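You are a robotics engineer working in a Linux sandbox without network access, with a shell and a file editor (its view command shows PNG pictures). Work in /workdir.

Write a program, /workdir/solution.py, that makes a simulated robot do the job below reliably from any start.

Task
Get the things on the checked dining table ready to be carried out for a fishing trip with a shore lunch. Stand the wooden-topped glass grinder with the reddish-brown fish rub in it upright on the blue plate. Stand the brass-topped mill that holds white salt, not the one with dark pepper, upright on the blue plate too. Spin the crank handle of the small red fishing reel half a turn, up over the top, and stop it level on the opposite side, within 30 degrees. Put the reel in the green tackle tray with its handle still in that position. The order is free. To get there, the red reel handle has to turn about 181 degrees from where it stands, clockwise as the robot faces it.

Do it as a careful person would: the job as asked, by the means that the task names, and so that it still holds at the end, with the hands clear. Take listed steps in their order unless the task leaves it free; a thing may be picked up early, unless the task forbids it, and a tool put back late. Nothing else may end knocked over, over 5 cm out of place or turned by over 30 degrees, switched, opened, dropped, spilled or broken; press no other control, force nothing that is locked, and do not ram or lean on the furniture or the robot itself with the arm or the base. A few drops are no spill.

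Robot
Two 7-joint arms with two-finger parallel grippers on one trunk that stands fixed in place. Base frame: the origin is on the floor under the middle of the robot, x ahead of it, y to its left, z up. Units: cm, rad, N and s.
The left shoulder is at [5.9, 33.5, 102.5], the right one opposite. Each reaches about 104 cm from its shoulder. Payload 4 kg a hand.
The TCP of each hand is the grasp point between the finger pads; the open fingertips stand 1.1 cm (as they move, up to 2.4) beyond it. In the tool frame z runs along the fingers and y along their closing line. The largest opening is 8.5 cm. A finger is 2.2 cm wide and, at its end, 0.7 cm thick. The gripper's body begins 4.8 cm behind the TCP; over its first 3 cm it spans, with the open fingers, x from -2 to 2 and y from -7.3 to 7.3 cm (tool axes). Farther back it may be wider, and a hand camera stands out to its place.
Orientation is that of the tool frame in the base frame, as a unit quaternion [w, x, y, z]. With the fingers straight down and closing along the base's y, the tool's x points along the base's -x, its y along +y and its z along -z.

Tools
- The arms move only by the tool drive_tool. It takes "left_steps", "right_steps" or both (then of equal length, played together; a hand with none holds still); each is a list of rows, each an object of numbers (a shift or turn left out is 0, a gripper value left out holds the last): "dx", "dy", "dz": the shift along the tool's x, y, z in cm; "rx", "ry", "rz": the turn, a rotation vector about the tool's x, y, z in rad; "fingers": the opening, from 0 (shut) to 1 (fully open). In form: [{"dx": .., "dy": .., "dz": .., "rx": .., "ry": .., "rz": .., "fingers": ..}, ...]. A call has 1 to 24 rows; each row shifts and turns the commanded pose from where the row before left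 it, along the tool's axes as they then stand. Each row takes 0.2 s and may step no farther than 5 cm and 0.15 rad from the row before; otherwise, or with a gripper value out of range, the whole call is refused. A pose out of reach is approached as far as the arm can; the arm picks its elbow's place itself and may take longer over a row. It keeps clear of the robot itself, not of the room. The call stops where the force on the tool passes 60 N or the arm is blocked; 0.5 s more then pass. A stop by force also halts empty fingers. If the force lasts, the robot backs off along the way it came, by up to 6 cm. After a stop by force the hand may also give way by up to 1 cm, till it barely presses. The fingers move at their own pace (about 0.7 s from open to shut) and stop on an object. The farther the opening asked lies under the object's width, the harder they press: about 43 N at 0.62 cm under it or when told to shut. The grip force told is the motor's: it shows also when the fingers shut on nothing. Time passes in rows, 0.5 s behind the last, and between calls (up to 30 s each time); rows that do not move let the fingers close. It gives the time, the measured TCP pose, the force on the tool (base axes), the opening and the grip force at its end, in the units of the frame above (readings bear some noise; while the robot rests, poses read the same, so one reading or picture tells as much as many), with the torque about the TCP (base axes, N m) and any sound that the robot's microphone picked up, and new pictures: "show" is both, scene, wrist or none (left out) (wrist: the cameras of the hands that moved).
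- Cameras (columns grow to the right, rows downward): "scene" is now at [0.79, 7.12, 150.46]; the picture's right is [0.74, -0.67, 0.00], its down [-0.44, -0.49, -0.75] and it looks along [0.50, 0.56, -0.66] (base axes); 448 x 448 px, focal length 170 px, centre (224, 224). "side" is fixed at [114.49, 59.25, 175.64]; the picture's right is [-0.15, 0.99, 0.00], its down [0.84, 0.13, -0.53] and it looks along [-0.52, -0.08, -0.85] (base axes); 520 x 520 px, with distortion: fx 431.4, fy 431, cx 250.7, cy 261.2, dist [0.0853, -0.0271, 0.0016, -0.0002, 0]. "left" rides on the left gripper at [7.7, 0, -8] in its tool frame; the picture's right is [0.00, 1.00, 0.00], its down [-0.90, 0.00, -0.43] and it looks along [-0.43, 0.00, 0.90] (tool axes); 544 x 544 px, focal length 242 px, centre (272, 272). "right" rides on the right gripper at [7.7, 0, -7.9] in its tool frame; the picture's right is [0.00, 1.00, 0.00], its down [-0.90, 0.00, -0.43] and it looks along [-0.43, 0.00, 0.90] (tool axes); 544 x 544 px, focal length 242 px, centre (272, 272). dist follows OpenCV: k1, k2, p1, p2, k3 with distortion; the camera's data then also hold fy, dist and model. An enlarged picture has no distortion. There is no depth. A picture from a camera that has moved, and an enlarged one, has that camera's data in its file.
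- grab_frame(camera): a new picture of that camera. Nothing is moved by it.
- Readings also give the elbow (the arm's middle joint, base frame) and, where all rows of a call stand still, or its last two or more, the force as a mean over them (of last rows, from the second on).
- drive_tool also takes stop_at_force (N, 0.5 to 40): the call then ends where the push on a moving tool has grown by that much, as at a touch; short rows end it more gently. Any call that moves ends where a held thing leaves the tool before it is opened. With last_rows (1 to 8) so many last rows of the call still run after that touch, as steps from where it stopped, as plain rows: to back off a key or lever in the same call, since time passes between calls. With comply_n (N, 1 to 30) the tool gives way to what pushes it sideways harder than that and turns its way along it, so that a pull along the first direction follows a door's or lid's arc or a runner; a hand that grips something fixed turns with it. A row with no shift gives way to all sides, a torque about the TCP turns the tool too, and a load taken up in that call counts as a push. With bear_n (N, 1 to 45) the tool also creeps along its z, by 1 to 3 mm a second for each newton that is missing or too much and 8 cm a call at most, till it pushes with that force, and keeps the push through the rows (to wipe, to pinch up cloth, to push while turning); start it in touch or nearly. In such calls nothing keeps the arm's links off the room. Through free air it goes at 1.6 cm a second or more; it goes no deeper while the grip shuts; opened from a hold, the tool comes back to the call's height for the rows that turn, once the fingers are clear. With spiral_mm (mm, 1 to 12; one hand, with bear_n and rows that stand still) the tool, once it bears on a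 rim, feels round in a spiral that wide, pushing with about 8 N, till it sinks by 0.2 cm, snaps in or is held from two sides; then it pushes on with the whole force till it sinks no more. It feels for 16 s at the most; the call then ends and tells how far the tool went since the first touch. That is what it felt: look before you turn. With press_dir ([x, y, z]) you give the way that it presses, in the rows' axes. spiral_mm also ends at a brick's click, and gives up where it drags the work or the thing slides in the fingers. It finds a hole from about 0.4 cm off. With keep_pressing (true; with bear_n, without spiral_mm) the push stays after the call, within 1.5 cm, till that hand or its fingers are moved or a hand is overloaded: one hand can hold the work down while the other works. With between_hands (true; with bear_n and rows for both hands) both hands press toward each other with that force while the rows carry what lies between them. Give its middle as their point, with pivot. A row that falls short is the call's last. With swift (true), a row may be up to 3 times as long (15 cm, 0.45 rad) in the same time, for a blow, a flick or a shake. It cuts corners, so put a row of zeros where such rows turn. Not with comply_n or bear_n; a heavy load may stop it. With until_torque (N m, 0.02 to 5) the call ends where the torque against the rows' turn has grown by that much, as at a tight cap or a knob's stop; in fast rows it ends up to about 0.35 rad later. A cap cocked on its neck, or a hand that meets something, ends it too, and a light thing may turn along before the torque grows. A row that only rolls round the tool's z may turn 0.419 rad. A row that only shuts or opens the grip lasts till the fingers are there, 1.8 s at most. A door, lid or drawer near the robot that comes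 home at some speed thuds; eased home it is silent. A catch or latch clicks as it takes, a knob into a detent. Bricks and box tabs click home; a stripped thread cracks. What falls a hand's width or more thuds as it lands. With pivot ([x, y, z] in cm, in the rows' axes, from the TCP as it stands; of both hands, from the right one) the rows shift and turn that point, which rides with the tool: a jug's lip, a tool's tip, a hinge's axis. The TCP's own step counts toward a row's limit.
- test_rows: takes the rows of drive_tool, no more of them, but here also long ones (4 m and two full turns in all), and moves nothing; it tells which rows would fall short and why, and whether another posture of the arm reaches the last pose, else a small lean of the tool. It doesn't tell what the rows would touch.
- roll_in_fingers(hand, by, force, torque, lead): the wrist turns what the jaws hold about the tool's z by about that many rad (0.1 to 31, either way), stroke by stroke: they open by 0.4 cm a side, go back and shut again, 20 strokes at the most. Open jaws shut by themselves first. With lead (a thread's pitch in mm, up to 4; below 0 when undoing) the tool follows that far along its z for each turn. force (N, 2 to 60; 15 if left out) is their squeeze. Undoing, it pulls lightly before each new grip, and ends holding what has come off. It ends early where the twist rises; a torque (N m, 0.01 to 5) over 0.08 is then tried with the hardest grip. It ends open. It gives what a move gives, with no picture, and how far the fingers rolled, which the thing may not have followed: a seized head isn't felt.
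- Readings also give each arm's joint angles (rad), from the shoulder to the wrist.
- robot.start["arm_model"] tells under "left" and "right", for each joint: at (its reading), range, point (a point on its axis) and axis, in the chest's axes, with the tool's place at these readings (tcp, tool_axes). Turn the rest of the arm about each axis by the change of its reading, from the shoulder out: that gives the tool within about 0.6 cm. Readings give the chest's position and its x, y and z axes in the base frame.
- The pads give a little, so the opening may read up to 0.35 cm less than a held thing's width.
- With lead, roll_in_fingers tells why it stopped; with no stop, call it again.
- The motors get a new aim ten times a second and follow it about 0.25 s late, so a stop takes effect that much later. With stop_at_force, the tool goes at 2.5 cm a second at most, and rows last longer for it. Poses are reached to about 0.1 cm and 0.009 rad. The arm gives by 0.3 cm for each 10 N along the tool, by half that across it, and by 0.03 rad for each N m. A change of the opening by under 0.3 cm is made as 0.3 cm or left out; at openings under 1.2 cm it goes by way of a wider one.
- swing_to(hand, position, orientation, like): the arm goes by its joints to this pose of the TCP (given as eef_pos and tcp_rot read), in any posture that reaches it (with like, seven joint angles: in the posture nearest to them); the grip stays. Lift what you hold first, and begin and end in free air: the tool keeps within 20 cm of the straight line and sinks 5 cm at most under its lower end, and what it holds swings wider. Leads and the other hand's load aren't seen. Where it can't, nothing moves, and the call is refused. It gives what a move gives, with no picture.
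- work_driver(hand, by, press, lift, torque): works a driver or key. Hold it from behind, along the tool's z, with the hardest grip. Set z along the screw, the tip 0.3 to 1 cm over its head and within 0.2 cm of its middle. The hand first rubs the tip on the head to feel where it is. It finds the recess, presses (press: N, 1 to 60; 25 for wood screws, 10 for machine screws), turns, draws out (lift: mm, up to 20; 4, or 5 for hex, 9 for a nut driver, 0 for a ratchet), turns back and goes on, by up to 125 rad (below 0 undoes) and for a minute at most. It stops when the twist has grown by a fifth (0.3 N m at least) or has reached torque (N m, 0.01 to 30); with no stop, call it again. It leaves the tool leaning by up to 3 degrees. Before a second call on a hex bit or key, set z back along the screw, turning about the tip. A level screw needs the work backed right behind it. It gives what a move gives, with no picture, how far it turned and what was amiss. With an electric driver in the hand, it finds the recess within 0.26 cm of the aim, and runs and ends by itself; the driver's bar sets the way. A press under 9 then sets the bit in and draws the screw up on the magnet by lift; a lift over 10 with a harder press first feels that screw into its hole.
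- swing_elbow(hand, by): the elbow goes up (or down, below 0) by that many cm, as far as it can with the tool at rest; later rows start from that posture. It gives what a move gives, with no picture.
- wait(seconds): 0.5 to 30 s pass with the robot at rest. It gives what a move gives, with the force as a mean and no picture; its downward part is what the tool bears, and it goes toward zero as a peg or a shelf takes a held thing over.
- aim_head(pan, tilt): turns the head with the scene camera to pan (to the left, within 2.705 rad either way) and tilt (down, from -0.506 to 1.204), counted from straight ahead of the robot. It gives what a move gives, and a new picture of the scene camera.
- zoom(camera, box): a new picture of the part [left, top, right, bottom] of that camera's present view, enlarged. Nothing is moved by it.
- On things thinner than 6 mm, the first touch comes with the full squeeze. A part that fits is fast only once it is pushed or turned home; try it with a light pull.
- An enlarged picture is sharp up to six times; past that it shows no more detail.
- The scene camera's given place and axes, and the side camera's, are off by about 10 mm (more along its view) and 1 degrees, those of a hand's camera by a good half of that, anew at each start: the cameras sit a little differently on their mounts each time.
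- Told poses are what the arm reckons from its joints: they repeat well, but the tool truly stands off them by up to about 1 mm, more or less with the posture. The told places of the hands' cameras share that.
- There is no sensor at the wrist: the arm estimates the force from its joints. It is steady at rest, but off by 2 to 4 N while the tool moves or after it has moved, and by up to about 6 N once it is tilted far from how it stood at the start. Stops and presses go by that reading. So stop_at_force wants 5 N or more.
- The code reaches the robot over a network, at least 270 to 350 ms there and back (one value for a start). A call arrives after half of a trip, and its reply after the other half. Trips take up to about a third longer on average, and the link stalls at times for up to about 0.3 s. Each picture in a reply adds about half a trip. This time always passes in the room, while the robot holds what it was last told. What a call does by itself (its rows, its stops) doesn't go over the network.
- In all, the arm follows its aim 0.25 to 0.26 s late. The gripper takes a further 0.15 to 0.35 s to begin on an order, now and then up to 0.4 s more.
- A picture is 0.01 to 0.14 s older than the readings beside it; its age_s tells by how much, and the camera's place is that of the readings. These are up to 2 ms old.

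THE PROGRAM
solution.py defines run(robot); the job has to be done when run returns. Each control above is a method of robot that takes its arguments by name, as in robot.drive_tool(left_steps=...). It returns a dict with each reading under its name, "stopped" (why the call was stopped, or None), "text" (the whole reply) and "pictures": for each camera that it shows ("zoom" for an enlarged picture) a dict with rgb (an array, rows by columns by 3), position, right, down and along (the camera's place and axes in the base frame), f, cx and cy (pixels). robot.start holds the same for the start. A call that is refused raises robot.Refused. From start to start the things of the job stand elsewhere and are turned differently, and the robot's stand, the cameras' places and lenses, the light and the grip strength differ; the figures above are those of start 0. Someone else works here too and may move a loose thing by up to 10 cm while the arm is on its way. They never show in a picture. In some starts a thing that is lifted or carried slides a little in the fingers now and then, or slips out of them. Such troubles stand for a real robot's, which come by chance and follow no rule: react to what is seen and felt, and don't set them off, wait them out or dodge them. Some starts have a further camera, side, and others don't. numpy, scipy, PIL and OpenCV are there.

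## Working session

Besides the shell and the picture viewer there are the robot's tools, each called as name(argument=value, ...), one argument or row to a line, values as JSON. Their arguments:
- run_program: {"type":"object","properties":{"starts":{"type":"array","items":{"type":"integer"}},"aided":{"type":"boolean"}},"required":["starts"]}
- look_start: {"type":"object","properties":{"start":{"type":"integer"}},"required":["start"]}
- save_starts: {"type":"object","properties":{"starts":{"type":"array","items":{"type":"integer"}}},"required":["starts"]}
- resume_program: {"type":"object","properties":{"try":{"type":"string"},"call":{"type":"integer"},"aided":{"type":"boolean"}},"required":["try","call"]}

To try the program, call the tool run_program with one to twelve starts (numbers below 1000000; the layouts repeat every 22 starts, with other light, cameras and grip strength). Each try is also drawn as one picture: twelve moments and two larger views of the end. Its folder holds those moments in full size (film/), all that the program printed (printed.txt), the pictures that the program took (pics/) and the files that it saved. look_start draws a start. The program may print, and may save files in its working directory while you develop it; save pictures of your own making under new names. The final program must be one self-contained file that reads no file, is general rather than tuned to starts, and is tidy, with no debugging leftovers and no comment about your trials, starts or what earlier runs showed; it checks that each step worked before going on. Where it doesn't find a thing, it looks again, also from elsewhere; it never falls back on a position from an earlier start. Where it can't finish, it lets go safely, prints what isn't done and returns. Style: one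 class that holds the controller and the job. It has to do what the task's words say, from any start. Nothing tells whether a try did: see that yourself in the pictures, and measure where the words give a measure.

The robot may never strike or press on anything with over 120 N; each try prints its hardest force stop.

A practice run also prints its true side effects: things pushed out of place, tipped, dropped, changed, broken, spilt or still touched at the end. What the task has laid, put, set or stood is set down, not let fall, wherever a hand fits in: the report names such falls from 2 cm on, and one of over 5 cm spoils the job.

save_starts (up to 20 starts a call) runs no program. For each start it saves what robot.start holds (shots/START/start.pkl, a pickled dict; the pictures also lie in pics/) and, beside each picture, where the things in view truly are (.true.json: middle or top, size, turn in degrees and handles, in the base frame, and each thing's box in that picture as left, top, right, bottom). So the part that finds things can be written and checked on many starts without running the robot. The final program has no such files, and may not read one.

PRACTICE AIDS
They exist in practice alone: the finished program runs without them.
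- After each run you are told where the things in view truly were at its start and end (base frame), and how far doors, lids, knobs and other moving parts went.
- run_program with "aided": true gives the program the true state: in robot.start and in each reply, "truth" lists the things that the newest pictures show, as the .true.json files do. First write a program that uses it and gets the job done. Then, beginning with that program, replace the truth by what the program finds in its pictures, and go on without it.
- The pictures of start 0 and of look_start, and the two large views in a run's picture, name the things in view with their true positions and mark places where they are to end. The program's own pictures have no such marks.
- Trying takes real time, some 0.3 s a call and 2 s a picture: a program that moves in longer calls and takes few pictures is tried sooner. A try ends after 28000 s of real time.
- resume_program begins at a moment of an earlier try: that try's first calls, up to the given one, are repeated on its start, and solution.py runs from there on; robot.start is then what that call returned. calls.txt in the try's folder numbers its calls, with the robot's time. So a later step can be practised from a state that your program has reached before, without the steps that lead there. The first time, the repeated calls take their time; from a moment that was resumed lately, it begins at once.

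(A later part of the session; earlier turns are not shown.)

```bash
cd /workdir; cat src/b_vision.py
```

```text
# ---------------------------------------------------------------- pictures

def make_view(camera, picture, tool=None, gap=None):
    """A picture with its camera's told pose and, for a hand's camera, the tool's pose and opening."""
    rgb, focal, centre = picture["rgb"], picture["f"], np.array([picture["cx"], picture["cy"]])
    if picture.get("dist") is not None:
        lens = np.array([[focal, 0, centre[0]], [0, picture.get("fy", focal), centre[1]], [0, 0, 1]])
        plain = np.array([[focal, 0, centre[0]], [0, focal, centre[1]], [0, 0, 1]])
        rgb = cv2.undistort(rgb, lens, np.asarray(picture["dist"], float), None, plain)
    axes = np.column_stack([picture["right"], picture["down"], picture["along"]])
    told = np.array(picture["position"], float), Rotation.from_matrix(axes).as_matrix()
    view = SimpleNamespace(camera=camera, rgb=rgb, focal=focal, centre=centre - 0.5, told=told, pose=told,
                           tool=tool, gap=gap)
    mark_hand(view)
    return view


def remount(view, mount):
    """Correct the told pose by the camera's shift and turn on its mount."""
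    view.pose = compose(view.told, (mount[:3], turn(mount[3:])))


def mark_hand(view):
    """Note which pixels the camera's own gripper leaves open."""
    hidden = np.zeros(view.rgb.shape[:2], np.uint8)
    if view.tool is not None:
        for points in hand_outline(view.gap):
            paint(hidden, project(view, view.tool[0] + points @ view.tool[1].T), 1)
    view.open = 1 - hidden.astype(np.float32)


def project(view, points):
    local = (points - view.pose[0]) @ view.pose[1]
    return view.centre + view.focal * local[..., :2] / np.maximum(local[..., 2:], 0.5)


def depth_of(view, point):
    return (point - view.pose[0]) @ view.pose[1][:, 2]


def on_plane(view, pixels, z):
    """Where the pixels' rays meet the level plane at height z."""
    slopes = (pixels - view.centre) / view.focal
    rays = np.concatenate([slopes, np.ones_like(slopes[..., :1])], -1) @ view.pose[1].T
    return view.pose[0] + rays * (z - view.pose[0][2]) / rays[..., 2:]


def sample(view, image, points):
    """The image's values at a 2D array of points; 0 outside of it."""
    pixels = np.clip(project(view, points), -9, 9999).astype(np.float32)
    return cv2.remap(image, pixels[..., 0], pixels[..., 1], cv2.INTER_LINEAR)


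def paint(canvas, pixels, value):
    """Fill the convex hull of the pixels."""
    if len(pixels):
        hull = cv2.convexHull(np.round(np.clip(pixels, -20000, 20000) * 16).astype(np.int32))
        cv2.fillConvexPoly(canvas, hull, value, cv2.LINE_8, 4)


def blur(image, sigma):
    return cv2.GaussianBlur(image, (0, 0), sigma)


def tints(logs):
    """Redness, blueness and lightness from logarithmic colour."""
    return np.stack([logs[..., 0] - logs[..., 1], logs[..., 2] - logs[..., 1], logs[..., 1]], -1)


def mark_colours(view, cloth):
    """Balance the picture on the cloth's half-tone checks and rate each pixel for the things' colours."""
    tint = tints(np.log(blur(view.rgb.astype(np.float32), 0.7) + 6))
    grid = plane_grid(view.pose[0] - 70, view.pose[0] + 70, 0.7, cloth.z)
    shade, plain = cloth_shades(cloth, grid)
    usable = (shade == 1) & plain & on_cloth(cloth, grid) & (sample(view, view.open, grid) > 0.99)
    seen = sample(view, tint, grid)[usable]
    white = np.array([0.25, -0.05, 5.0])
    for spread in (0.25, 0.12):
        alike = np.all(np.abs(seen - white)[:, :2] < spread, axis=1)
        if alike.sum() > 30:
            white = np.median(seen[alike], axis=0)
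    view.tint = (tint - white - [0.03, -0.15, 0.2]).astype(np.float32)
    pixels = np.stack(np.meshgrid(*map(np.arange, view.open.shape[::-1])), -1) + 1e-3
    in_check = cloth_shades(cloth, on_plane(view, pixels, cloth.z))[0] == 2
    view.blue_checks = cv2.dilate(in_check.astype(np.float32), np.ones((3, 3), np.uint8))
    red, blue = view.tint[..., 0], view.tint[..., 1]
    view.colours = {
        "red": expit((red + 0.6 * np.minimum(blue, 0) - 0.6) / 0.12),
        "green": expit((-red - 0.2) / 0.06) * expit((-blue - 0.05) / 0.06),
        "blue": expit((blue - 0.36) / 0.05),
        "brass": expit((-blue - 0.5) / 0.08) * expit((red + 0.1) / 0.05) * expit((0.8 - red) / 0.05),
        "wood": expit((-blue - 0.14) / 0.04) * expit((blue + 0.62) / 0.06)
                * expit((red - 0.02) / 0.04) * expit((0.55 - red) / 0.05),
    }


# ---------------------------------------------------------------- the checked cloth

def find_checks(view, z):
    """Pixels of the middles of the cloth's whole blue checks."""
    step = 0.2
    grid = plane_grid(view.pose[0] - 120, view.pose[0] + 120, step, z)
    rgb = sample(view, view.rgb.astype(np.float32), grid) + 9
    seen = sample(view, view.open, grid) > 0.99
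    blue = ((rgb[..., 2] > 1.22 * rgb[..., 0]) & seen).astype(np.uint8)
    blue = cv2.morphologyEx(blue, cv2.MORPH_OPEN, np.ones((3, 3), np.uint8))
    cut_off = cv2.dilate((~seen).astype(np.uint8), np.ones((7, 7), np.uint8))
    middles = []
    for contour in cv2.findContours(blue, cv2.RETR_EXTERNAL, cv2.CHAIN_APPROX_NONE)[0]:
        short, long = np.sort(cv2.minAreaRect(contour)[1]) * step
        moments = cv2.moments(contour)
        square = 4 < short and long < min(7, short + 0.7) and moments["m00"] * step ** 2 > 0.85 * short * long
        if square and not cut_off[contour[:, 0, 1], contour[:, 0, 0]].any():
            middles.append(grid[0, 0] + step * np.array([moments["m01"], moments["m10"], 0]) / moments["m00"])
    return project(view, np.reshape(middles, (-1, 3)))


def find_pad_marks(views):
    """Find the light strips beside the open finger pads: points in the tool frame, and their pixels."""
    view = views[0]
    light = np.log(blur(np.mean([v.rgb[..., 1] for v in views], axis=0).astype(np.float32), 0.6) + 10)
    along, across = np.linspace(-2.2, 0.7, 16), np.linspace(4.52, 4.86, 6)
    edges = [(box((1.1,), (4.4 * side,), along), [0, 0.06 * side, 0]) for side in (1, -1)]
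    edges += [(box((1.1,), across * side, (-2.55,)), [0, 0, 0.09]) for side in (1, -1)]
    best = np.zeros(3)
    for step in (0.07, 0.015):
        shifts = best + box(*[step * np.arange(-7, 8)] * 3)
        contrast = 0
        for points, inward in edges:
            bright, dark = (sample(view, light, view.tool[0] + (shifts[:, None] + points + offset) @ view.tool[1].T)
                            for offset in (np.array(inward), -np.array(inward)))
            contrast = contrast + np.mean(bright - dark, axis=1) / len(edges)
        best = shifts[np.argmax(contrast)]
    if contrast.max() < 0.2:
        return np.zeros((0, 3)), np.zeros((0, 2))
    marks = box((1.1,), (-4.4, 4.4), (-2.55, 0.7))
    return marks, project(view, view.tool[0] + (marks + best) @ view.tool[1].T)


def calibrate(views):
    """Find each hand camera's seat on its mount, and the cloth, from checks seen in several views."""
    checks = [find_checks(view, USUAL_TABLE_HEIGHT) for view in views]
    eyes = np.concatenate([np.tile(view.pose[0], (len(found), 1)) for view, found in zip(views, checks)])
    own = {hand: [view for view in views if view.camera == hand] for hand in HANDS}
    usual = np.r_[np.zeros(12), USUAL_TABLE_HEIGHT]
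    spread = np.r_[np.tile([0.6, 0.6, 0.9, 0.01, 0.01, 0.01], 2), 2.0]

    def places(unknowns):
        for view in views:
            remount(view, unknowns[:6] if view.camera == HANDS[0] else unknowns[6:12])
        return np.concatenate([on_plane(view, found, unknowns[12]) for view, found in zip(views, checks)])

    def errors(unknowns, pairs, pad_marks):
        points = places(unknowns)
        blurring = np.sum((points - eyes) ** 2, axis=1)[pairs].mean(axis=1, keepdims=True) / 150 ** 2
        terms = [(points[pairs[:, 0], :2] - points[pairs[:, 1], :2]) / blurring, (unknowns - usual) / spread]
        for hand, (marks, pixels) in pad_marks.items():
            view = own[hand][0]
            terms += [project(view, view.tool[0] + marks @ view.tool[1].T) - pixels] * 6
        return np.concatenate([term.ravel() for term in terms])

    unknowns, pad_marks = usual, {}
    for gate in (3.5, 1.5, 0.7):
        pairs = cKDTree(places(unknowns)).query_pairs(gate, output_type="ndarray")
        if len(pairs) < 40:
            raise Trouble("too little of the checked cloth is in view")
        if gate < 1:
            pad_marks = {hand: find_pad_marks(own[hand]) for hand in HANDS}
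        unknowns = least_squares(errors, unknowns, loss="soft_l1", x_scale=spread, args=(pairs, pad_marks)).x
    points = places(unknowns)
    return dict(zip(HANDS, unknowns[:12].reshape(2, 6))), fit_cloth(points[np.unique(pairs)])


def fit_cloth(checks):
    """The lattice of the blue checks, and how far it extends."""
    points = checks[:, :2]
    pairs = cKDTree(points).query_pairs(13, output_type="ndarray")
    steps = (points[pairs[:, 0]] - points[pairs[:, 1]]) @ [1, 1j]
    steps = steps[np.abs(steps) > 8]
    basis = np.median(np.abs(steps)) * turn(np.angle(np.mean(steps ** 4)) / 4 * UP)[:2, :2].T
    origin = points[np.argmin(np.linalg.norm(points - points.mean(axis=0), axis=1))]
    for _ in range(3):
        cells = np.round((points - origin) @ np.linalg.inv(basis))
        solution = np.linalg.lstsq(np.c_[cells, np.ones(len(cells))], points, rcond=None)[0]
        basis, origin = solution[:2], solution[2]
    return SimpleNamespace(z=checks[0, 2], origin=origin, to_cells=np.linalg.inv(basis),
                           low=cells.min(axis=0) - 0.25, high=cells.max(axis=0) + 0.25)


def cloth_shades(cloth, points):
    """The cloth's shade at the points (0 cream, 1 half-tone, 2 blue), and where it is clear of a border."""
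    cells = (points[..., :2] - cloth.origin) @ cloth.to_cells
    offset = np.abs(cells - np.round(cells))
    return (offset < 0.25).sum(axis=-1), np.all(np.abs(offset - 0.25) > 0.035, axis=-1)


def on_cloth(cloth, points, beyond=0.0):
    """Whether the points lie among the blue checks that were seen, or within so many periods of them."""
    cells = (points[..., :2] - cloth.origin) @ cloth.to_cells
    return np.all((cells > cloth.low - beyond) & (cells < cloth.high + beyond), axis=-1)


def bare_cloth(view, cloth, grid, ignored):
    """Where on the table's grid this view shows the cloth's pattern, and where it can tell at all."""
    seen = (sample(view, view.open * (1 - ignored), grid) > 0.99) & on_cloth(cloth, grid, 0.5)
    shade, plain = cloth_shades(cloth, grid)
    usable = seen & plain
    if any(np.sum(usable & (shade == k)) < 50 for k in range(3)):
        return np.zeros_like(seen), np.zeros_like(seen)
    actual = np.log(sample(view, blur(view.rgb.astype(np.float32), 0.7), grid) + 40)
    expected = np.array([np.median(actual[usable & (shade == k)], axis=0) for k in range(3)])[shade]
    weight = usable.astype(np.float32)[..., None]
    share = cv2.blur(weight, (11, 11))

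    def mean(image):
        return cv2.blur(image * weight, (11, 11)) / (share[..., None] + 1e-6)

    def covariance(a, b):
        return (mean(a * b) - mean(a) * mean(b)).mean(axis=-1)

    own, model = covariance(actual, actual), covariance(expected, expected)
    matches = ((covariance(actual, expected) > 0.85 * np.sqrt(np.abs(own * model)))
               & (own < 2.2 * model) & (own > 0.3 * model) & (share > 0.35) & (model > 5e-4))
    return seen & (cv2.dilate(matches.astype(np.uint8), np.ones((9, 9), np.uint8)) > 0), seen


def carve_heights(views, cloth, grid, things):
    """Heights over the grid of whatever hides the cloth from nearly all views, apart from the known things."""
    step = grid[1, 0, 0] - grid[0, 0, 0]
    maps = []
    for view in views:
        known = np.zeros(view.open.shape, np.uint8)
        for thing in things:
            paint(known, outline(view, np.concatenate([points for _, points in parts_of(thing)])), 1)
        known = cv2.dilate(known, np.ones((7, 7), np.uint8))
        maps.append(np.dstack([*bare_cloth(view, cloth, grid, known), np.zeros(grid.shape[:2])]).astype(np.uint8))
    heights = np.zeros(grid.shape[:2])
    standing = on_cloth(cloth, grid)
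    for height in np.arange(2.0, 26.0):
        counts = 0
        for view, bare in zip(views, maps):
            scale = (view.pose[0][2] - cloth.z) / (view.pose[0][2] - cloth.z - height)
            row, column = (1 - scale) * (view.pose[0][:2] - grid[0, 0, :2]) / step
            counts = counts + cv2.warpAffine(bare, np.array([[scale, 0, column], [0, scale, row]]), heights.shape[::-1],
                                             flags=cv2.INTER_NEAREST | cv2.WARP_INVERSE_MAP)
        standing &= (counts[..., 0] <= 0.15 * counts[..., 1]) & (counts[..., 1] >= 2)
        heights[standing] = height + 0.5
    return heights


# ---------------------------------------------------------------- finding and fitting things

def outline(view, points):
    """The pixels of those of the points that lie before the camera."""
    return project(view, points[depth_of(view, points) > 1])


def draw(view, parts, shape, corner=(0, 0), scale=1.0):
    """Render parts, far ones first: each pixel gets its part's number, counted from 1."""
    canvas = np.zeros(shape, np.uint8)
    distances = [np.linalg.norm(points.mean(axis=0) - view.pose[0]) for _, points in parts]
    for k in np.argsort(distances)[::-1]:
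        paint(canvas, (outline(view, parts[k][1]) - corner) * scale, int(k) + 1)
    return canvas


def cut_window(view, thing, others, margin):
    """The view's colour evidence round the thing, less what the hand, nearer things or look-alikes cover."""
    points = np.concatenate([part for _, part in parts_of(thing)])
    pixels, limit = outline(view, points), view.open.shape[::-1]
    if len(pixels) < 3:
        return None
    distance = np.linalg.norm(points.mean(axis=0) - view.pose[0])
    per_cm = view.focal / max(depth_of(view, points.mean(axis=0)), 0.7 * distance)
    corner = np.maximum(pixels.min(axis=0) - margin * per_cm, 0)
    extent = np.minimum(pixels.max(axis=0) + margin * per_cm, limit) - corner
    if extent.min() < 8:
        return None
    scale = 170 / extent.max()
    size = tuple(int(n) + 1 for n in extent * scale)
    warp = np.array([[scale, 0, -corner[0] * scale], [0, scale, -corner[1] * scale]])
    colours = {colour for colour, _ in parts_of(thing)} - {None}
    covering = [(colour, part) for other in others if other.kind not in FLOOR_HEIGHTS for colour, part in parts_of(other)
                if thing.kind in FLOOR_HEIGHTS or colour in colours
                or np.linalg.norm(part.mean(axis=0) - view.pose[0]) < distance - 1.5]
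    inside = cv2.warpAffine(np.ones_like(view.open), warp, size) * (draw(view, covering, size[::-1], corner, scale) == 0)
    unhidden = cv2.warpAffine(view.open, warp, size)
    window = SimpleNamespace(view=view, corner=corner, scale=scale, shape=size[::-1], maps={})
    for colour in colours:
        rating = cv2.warpAffine(view.colours[colour], warp, size)
        valid = inside * np.maximum(unhidden, rating > 0.7)
        if colour == "blue":
            valid *= 1 - cv2.warpAffine(view.blue_checks, warp, size)
        sigma = max(0.5 * per_cm * scale, 3.0)
        surround = blur(rating * valid, sigma) / (blur(valid, sigma) + 1e-3)
        evidence = valid * (rating - surround + 0.3 * (rating - 0.5))
        window.maps[colour] = SimpleNamespace(rating=rating, valid=valid, evidence=evidence.ravel(), sigma=sigma)
    return window


def cut_windows(views, thing, others, margin):
    return [window for view in views if (window := cut_window(view, thing, others, margin))]


def agreement(windows, thing):
    """How well the thing's coloured parts cover their colours' evidence."""
    parts = parts_of(thing)
    total = 0.0
    for window in windows:
        numbers = draw(window.view, parts, window.shape, window.corner, window.scale).ravel()
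        for colour, maps in window.maps.items():
            sums = np.bincount(numbers, maps.evidence, len(parts) + 1)[1:]
            total += sum(value for value, part in zip(sums, parts) if part[0] == colour)
    return total


def quality(windows, thing, colour=None):
    """The share of the thing's visible coloured parts that shows the colour, less the share round them."""
    parts = parts_of(thing)
    colour = colour or parts[0][0]
    shows = np.array([False] + [part[0] == colour for part in parts])
    sums = np.zeros((2, 2))
    for window in windows:
        maps = window.maps[colour]
        inner = shows[draw(window.view, parts, window.shape, window.corner, window.scale)]
        rim = (blur(inner.astype(np.float32), maps.sigma) > 0.1) & ~inner
        sums += [[np.sum((maps.rating * maps.valid)[area]), np.sum(maps.valid[area])] for area in (inner, rim)]
    return sums[0, 0] / (sums[0, 1] + 30) - sums[1, 0] / (sums[1, 1] + 30)


def refine(views, thing, freedoms, others=(), reach=0.8):
    """Fit the thing to the views by a pattern search; each freedom moves it by about a cm for a unit."""
    windows = cut_windows(views, thing, others, 1.5 + 2 * reach)
    best = agreement(windows, thing)
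    step = reach
    while windows and step > 0.03:
        for _ in range(5):
            before = best
            for freedom, amount in product(freedoms, (step, -step)):
                trial = freedom(thing, amount)
                score = agreement(windows, trial)
                if score > best:
                    thing, best = trial, score
            if best == before:
                break
        step /= 2
    return changed(thing, quality=quality(windows, thing), score=best,
                   knob_quality=0.0 if thing.crank is None else quality(windows, thing, "wood"))


def sliding(direction):
    return lambda thing, amount: changed(thing, pose=shifted(thing.pose, amount * np.asarray(direction, float)))


def spinning(axis, about=(0, 0, 0), lever=4.0):
    """The freedom to turn about an axis of the base frame through a point of the thing's own frame."""
    def freedom(thing, amount):
        position, rotation = thing.pose
        turned = turn(np.asarray(axis) * amount / lever) @ rotation
        return changed(thing, pose=(position + (rotation - turned) @ about, turned))
    return freedom


def cranking(thing, amount):
    return changed(thing, crank=thing.crank + amount / CRANK_RADIUS)


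def level_freedoms(thing):
    """The ways in which a standing thing may have moved."""
    freedoms = [sliding((1, 0, 0)), sliding((0, 1, 0))]
    if thing.kind in ("tray", "reel"):
        freedoms.append(spinning(UP, lever=10.0 if thing.kind == "tray" else 4.0))
    return freedoms + ([] if thing.crank is None else [cranking])


def colour_peaks(views, cloth, colour, height, radius, least, near=None):
    """Places on the table where the views agree on a patch of this colour at this height, best first."""
    step = 0.5
    middle, half = (np.zeros(2), 135) if near is None else (near[:2], 16 + radius)
    grid = plane_grid(middle - half, middle + half, step, cloth.z + height)
    seen = [sample(view, view.open, grid) for view in views]
    total = sum(sample(view, view.colours[colour], grid) * weight for view, weight in zip(views, seen))
    disc = cv2.getStructuringElement(cv2.MORPH_ELLIPSE, (2 * int(radius / step) + 1,) * 2).astype(np.float32)
    total, count = (cv2.filter2D(image, -1, disc / disc.sum()) for image in (total, sum(seen)))
    rating = total / np.maximum(count, min(2.5, 0.6 * len(views))) * on_cloth(cloth, grid, 0.6)
    rating *= np.min([np.linalg.norm(grid - shoulder, axis=-1) for shoulder in SHOULDERS.values()], axis=0) < 114
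    peaks = []
    while rating.max() > least and len(peaks) < 8:
        peak = grid[np.unravel_index(np.argmax(rating), rating.shape)]
        rating[np.linalg.norm(grid - peak, axis=-1) < 2 * radius] = 0
        peaks.append(peak - height * UP)
    return peaks


def find_crank(views, reel, others=()):
    """Tell on which side of the reel the knob is and at what angle, and fit the whole reel."""
    trials = []
    for flip in (0, np.pi):
        side = changed(reel, pose=(reel.pose[0], reel.pose[1] @ turn(flip * UP)), crank=0.0)
        windows = cut_windows(views, side, others, 3.0)
        for angle in np.radians(np.arange(-90, 270, 12)):
            trial = changed(side, crank=angle)
            trials.append((quality(windows, trial, "wood"), trial))
    reel = max(trials, key=lambda trial: trial[0])[1]
    return refine(views, reel, level_freedoms(reel), others, reach=0.3)


# For each kind: the height and radius of its patch of colour, the least share of that patch,
# the turns to try, and the least quality of a fit.
SEARCHES = {
    "plate": (2.1, 9.0, 0.45, (0,), 0.35),
    "tray": (2.0, 7.0, 0.55, np.radians(range(0, 180, 20)), 0.55),
    "mill": (7.0, 2.5, 0.35, (0,), 0.35),
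    "grinder": (10.0, 2.0, 0.2, (0,), 0.28),
    "reel": (4.0, 3.5, 0.15, np.radians(range(0, 180, 20)), 0.45),
}


def views_of(views, point):
    """The closest views that show the point."""
    closest = sorted(views, key=lambda view: np.linalg.norm(view.pose[0] - point))
    return ([view for view in closest if sample(view, view.open, point[None, None]) > 0.5] or closest)[:6]


def settle(views, cloth, thing, others):
    """Fit the height too; a thing that is about as high as the table or a known floor stands on that."""
    if thing.kind in FLOOR_HEIGHTS:
        return refine(views, thing, level_freedoms(thing), others, 0.3)
    thing = refine(views, thing, level_freedoms(thing) + [sliding(UP)], others, 0.5)
    above = thing.pose[0][2] - floor_under(thing.pose[0], cloth.z, others)
    if abs(above) < 0.9:
        thing = refine(views, sliding(UP)(thing, -above), level_freedoms(thing), others, 0.3)
    return thing


def find_standing(views, cloth, kind, others, near=None):
    """All standing things of this kind that the views show, best first."""
    height, radius, least, yaws, good = SEARCHES[kind]
    found = []
    for peak in colour_peaks(views, cloth, SHAPES[kind][0][0], height, radius, least, near):
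        if kind == "grinder" and any(other.kind == "mill" and apart(other.pose[0], peak) < 4.5 for other in others):
            continue
        chosen = views_of(views, peak + height * UP)
        peak = peak + (1.5 * UP if kind == "mill" else 0)
        windows = cut_windows(chosen[:3], thing_at(kind, peak), others + found, 5.0)
        offsets = box(*[np.arange(-3, 3.1, 1.0)] * 2, (0,)) if kind in ("reel", "tray") else np.zeros((1, 3))
        thing = max((thing_at(kind, peak + offset, yaw) for offset, yaw in product(offsets, yaws)),
                    key=lambda trial: agreement(windows, trial))
        thing = refine(chosen, thing, level_freedoms(thing), others + found, 1.0)
        thing = settle(chosen, cloth, thing, others + found)
        fresh = all(apart(thing.pose[0], other.pose[0]) > 3.5 for other in found)
        if thing.quality > good and fresh and -1.0 < thing.pose[0][2] - cloth.z < 3.2:
            found.append(find_crank(chosen, thing, others) if kind == "reel" else thing)
    return sorted(found, key=lambda thing: -thing.quality)


def find_all(views, cloth):
    """All standing things in the views, each fitted once more with the others known."""
    found = []
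    for kind in SEARCHES:
        found += find_standing(views, cloth, kind, found)
    for k, thing in enumerate(found):
        others, chosen = found[:k] + found[k + 1:], views_of(views, thing.pose[0] + 4 * UP)
        found[k] = settle(chosen, cloth, thing, others)
    return found


def tints_seen(views, thing, region, things):
    """The tints that the views show of a region of the thing, where neither a top nor another thing hides it."""
    parts = [(None, placed(thing.pose, region))]
    parts += [part for other in things if other.kind not in FLOOR_HEIGHTS and other is not thing for part in parts_of(other)]
    if region[:, 2].max() < SHAPES[thing.kind][0][1][:, 2].min():
        parts.append(parts_of(thing)[0])
    seen = [np.zeros((0, 3))]
    for view in views:
        if depth_of(view, parts[0][1][0]) > 3:
            seen.append(view.tint[(draw(view, parts, view.open.shape) == 1) & (view.open > 0)])
    return np.concatenate(seen)


def filling_rating(views, thing, things):
    """Above 0 for a mill with a white filling, and for a grinder with a reddish one under warm, light wood."""
    if thing.kind == "mill":
        filling = tints_seen(views, thing, lathe((2.7, 1.2), (2.7, 3.8)), things)
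        return np.median(filling[:, 2]) + 1.02 if len(filling) > 30 else -1.0
    filling = tints_seen(views, thing, lathe((1.6, 1.0), (1.6, 3.8)), things)
    beside_label = filling[filling[:, 2] < -0.8]
    top = tints_seen(views, thing, lathe((1.8, 9.5), (1.8, 11.0)), things)
    if min(len(beside_label), len(top)) < 30:
        return -1.0
    return np.median(beside_label[:, 0]) + np.median(top, axis=0) @ [0, -1, 0.4] - 0.2
```

```bash
cd /workdir; cat src/c_plan.py
```

```text
# ---------------------------------------------------------------- planning

def trace(start, route, step, step_turn):
    """The route's poses after start, filled in to small steps."""
    return [pose for a, b in zip([start] + route, route) for pose in between(a, b, step, step_turn)]


def stacked(poses):
    return np.array([pose[0] for pose in poses]), np.array([pose[1] for pose in poses])


def unit(vectors):
    return vectors / (np.linalg.norm(vectors, axis=-1, keepdims=True) + 1e-9)


def strain(hand, poses):
    """How awkward the tool poses are for the arm with its elbow up; infinite where it can't take them."""
    positions, rotations = stacked(poses)
    fingers = rotations[:, :, 2]
    wrist = positions - WRIST_TO_TCP * fingers - SHOULDERS[hand]
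    length, outward = np.linalg.norm(wrist, axis=1), unit(wrist * [1, 1, 0])
    spread = np.arccos(np.clip((length ** 2 + FOREARM ** 2 - UPPER_ARM ** 2) / (2 * length * FOREARM), -1, 1))
    slope = (np.arcsin(wrist[:, 2] / length) - spread)[:, None]
    forearm, top = np.cos(slope) * outward + np.sin(slope) * UP, np.cos(slope) * UP - np.sin(slope) * outward
    in_line = np.sum(forearm * fingers, axis=1)
    top = top - (np.sum(top * fingers, axis=1) / (1.001 + in_line))[:, None] * (forearm + fingers)
    twist = np.arccos(np.clip(np.sum(unit(top) * rotations[:, :, 0], axis=1), -1, 1))
    bend, out = np.arccos(np.clip(in_line, -1, 1)), np.hypot(wrist[:, 0], wrist[:, 1])
    cost = (np.maximum(length - 64, 0) / 6) ** 2 + (np.maximum(38 - out, 0) / 8) ** 2
    cost += 0.3 * twist ** 2 + (np.maximum(bend - 1.6, 0) / 0.3) ** 2
    return np.where((length < 72.6) & (out > 24) & (bend < 2.0) & (twist < 2.5), cost, np.inf)


def gaps(scene, poses, spheres):
    """For each tool pose, the spheres' least distance from the table, the known things and the clutter."""
    positions, rotations = stacked(poses)
    centres = positions[:, None] + spheres[:, :3] @ rotations.transpose(0, 2, 1)
    found = [centres[..., 2] - scene.table_z]
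    found += [tree.query(centres, distance_upper_bound=9.0)[0] for tree in (scene.known, scene.clutter)]
    return [(distance - spheres[:, 3]).min(axis=1) for distance in found]


def crowding(scene, poses, spheres, least=0.2):
    """How close the spheres come to anything; the clutter's outline is generous, so it may be grazed."""
    table, known, clutter = gaps(scene, poses, spheres)
    cost = 2 * np.exp(-np.maximum(table, 0) / 0.4) + 6 * np.exp(-np.maximum(np.minimum(known, clutter), -2) / 0.8)
    return np.where((table > 0.2) & (known > least) & (clutter > least - 1.2), cost, np.inf)


def visit_costs(scene, hand, poses, gap, hover):
    """The cost of coming to each tool pose along the fingers, from hover cm away."""
    costs = strain(hand, poses)
    live = np.flatnonzero(np.isfinite(costs))
    if len(live):
        lines = [[backed(poses[k], distance) for k in live] for distance in np.linspace(0, hover, 4)]
        costs[live] = np.maximum(costs[live], strain(hand, lines[-1]))
        costs[live] += np.max([crowding(scene, line, hand_spheres(gap)) for line in lines], axis=0)
    return costs


def lifted(pose):
    return shifted(backed(pose, 0.8), UP)


def opening_for(width):
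    return min(width + 3.0, FULL_OPENING)


def grasps_of(thing):
    """Ways to grip a standing thing, each with a cost, the tool's pose and the width between the pads."""
    if thing.kind != "reel":
        height, width, tilts = (3.9, 6.9, (1.1, 1.0, 1.2, 1.3)) if thing.kind == "mill" else (6.0, 4.75, (1.0, 0.9, 1.1, 1.2))
        return [(0.15 * rank, backed((thing.pose[0] + height * UP, tool_frame(heading, tilt)), 0.3), width)
                for heading, (rank, tilt) in product(np.radians(range(0, 360, 10)), enumerate(tilts))]
    grasps = []
    for lean, pitch, side in product(np.radians(range(-42, 43, 7)), np.radians((0, -9, 9, -17, 17)), (1, -1)):
        pose = backed((SPOOL_HEIGHT * UP, reel_frame(lean, pitch, side)), 0.75)
        grasps.append((1.5 * lean ** 2 + 6 * pitch ** 2, compose(thing.pose, pose), 4.6))
    for pitch, way, side in product(np.radians((25, 35, 45, 55)), (1, -1), (1, -1)):
        pose = backed((np.array([0, -2.2 * way, SPOOL_HEIGHT]), reel_frame(0, way * pitch, side)), 0.4)
        grasps.append((3 + pitch, compose(thing.pose, pose), 6.0))
    return grasps


def reel_frame(lean, pitch, side):
    """In the reel's frame: fingers down and closing across the crank's axis, pitched towards +y, leant about y."""
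    z, x = np.array([0, np.sin(pitch), -np.cos(pitch)]), side * np.array([0, np.cos(pitch), np.sin(pitch)])
    return turn([0, lean, 0]) @ np.column_stack([x, np.cross(z, x), z])


def knob_grasp(reel, crank, lean, pitch, side):
    """The tool pose that pinches the knob near the fingertips, clear of the crank's arm."""
    frame = reel_frame(lean, pitch, side)
    offset = frame @ [-0.3 * side, 0, 0.8 - finger_reach(KNOB_WIDTH)]
    return compose(reel.pose, (crank_pin(crank) + [0, KNOB_Y, 0] + offset, frame))


def stroke_plans(scene, hand, reel, goal, pitches=np.radians((15, 0, 30, 42, 54))):
    """Ranges of lean in which the hand can work the crank all the way to the goal, best first."""
    leans, cranks = np.radians(np.arange(-66, 67, 6)), np.linspace(reel.crank, goal, 4)
    plans = []
    for pitch, side in product(pitches, (1, -1)):
        poses = [knob_grasp(reel, crank, lean, pitch, side) for lean, crank in product(leans, cranks)]
        costs = visit_costs(scene, hand, poses, KNOB_OPENING, KNOB_HOVER).reshape(len(leans), -1).max(axis=1)
        for steps in (10, 8, 6):
            for k in range(len(leans) - steps):
                cost = costs[k:k + steps + 1].max() + 0.3 * (10 - steps) + 2 * (pitch - 0.2) ** 2 + abs(leans[k + steps // 2])
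                plans.append(SimpleNamespace(cost=cost, hand=hand, pitch=pitch, side=side, leans=leans[[k, k + steps]]))
    return sorted((plan for plan in plans if np.isfinite(plan.cost)), key=lambda plan: plan.cost)


def load_spheres(thing, grip):
    """The held thing's surface, as spheres of no size in the tool frame."""
    points = placed(grip, SOLIDS[thing.kind][::2])
    return np.c_[points, np.zeros(len(points))]


def put_options(scene, hand, grip, width, spots):
    """Costs and tool poses for setting the held thing down on the spots, best first."""
    poses = [compose(spot, inverse(grip)) for _, spot in spots]
    if not poses:
        return []
    costs = visit_costs(scene, hand, poses, min(width + RELEASE, FULL_OPENING), HOVER) + [cost for cost, _ in spots]
    return [(costs[k], poses[k]) for k in np.argsort(costs) if np.isfinite(costs[k])]


def carry_route(scene, hand, start, end, thing, grip, width):
    """The lowest clear way for a load between two tool poses, straight or by one detour; None if there is none."""
    spheres = np.r_[hand_spheres(width), load_spheres(thing, grip)]
    foot = compose(start, grip)[0][2] - start[0][2]
    middle = (start[0] + end[0]) / 2, turn(turn_of(end[1] @ start[1].T) / 2) @ start[1]
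    detours = [np.zeros(3)] + [radius * level(a) for radius, a in product((5, 10, 18), np.radians(range(0, 360, 45)))]
    best, best_cost = None, np.inf
    for height, detour in product((3.3, 4.2, 6.0, 9.0, 14.0, 24.0), detours):
        z = scene.table_z + height - foot
        route = [shifted(pose, max(z - pose[0][2], 0) * UP) for pose in (start, shifted(middle, detour), end)] + [end]
        cost = 2.0 * height + 0.15 * np.linalg.norm(detour)
        if cost < best_cost:
            poses = trace(start, route, 1.5, 0.08)
            cost += strain(hand, poses).max()
        if cost < best_cost:
            least = np.array([min(apart(pose[0], start[0]), apart(pose[0], end[0]), 4) / 4 - 0.2 for pose in poses])
            cost += 0.1 * crowding(scene, poses, spheres, least).sum()
        if cost < best_cost:
            best, best_cost = route, cost
    return best


def lowered(scene, tool, grip):
    """The tool pose at which the held thing would stand on the table."""
    return shifted(tool, (scene.table_z - compose(tool, grip)[0][2]) * UP)


def room_below(scene, tool, thing, grip):
    """How far the held thing would stand from anything if it sank to the table."""
    return min(found[0] for found in gaps(scene, [lowered(scene, tool, grip)], load_spheres(thing, grip))[1:])


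def travel_route(scene, start, end):
    """A way for the empty hand, high over the loose things and clear of the tall ones."""
    spheres = hand_spheres(FULL_OPENING)
    for height in (22, 27, 32):
        route = [shifted(pose, max(scene.table_z + height - pose[0][2], 0) * UP) for pose in (start, end)]
        if min(np.min(found) for found in gaps(scene, trace(route[0], route[1:], 2.0, 0.1), spheres)) > 3.5:
            break
    return route + [end]


def survey_poses(hand, direction):
    """Tool poses from which this hand's camera sees the table that lies in that direction; the first is out of the way."""
    side = 1 if hand == "left" else -1
    ahead = heading_of(85 * level(direction) - SHOULDERS[hand])
    poses = []
    for aside, radius, z, heading, tilt in ((0.75, 62, 120, 0.25, 0.7), (0.4, 56, 114, 0.15, 0.95), (0.35, 72, 122, 0.0, 0.55),
                                            (-0.05, 70, 118, 0.3, 0.65), (-0.05, 58, 122, 0.05, 0.75)):
        frame = tool_frame(ahead + side * heading, tilt)
        camera = SHOULDERS[hand] * [1, 1, 0] + radius * level(ahead + side * aside) + z * UP
        poses.append((camera - frame @ CAMERA_IN_TOOL, frame))
    return poses
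```

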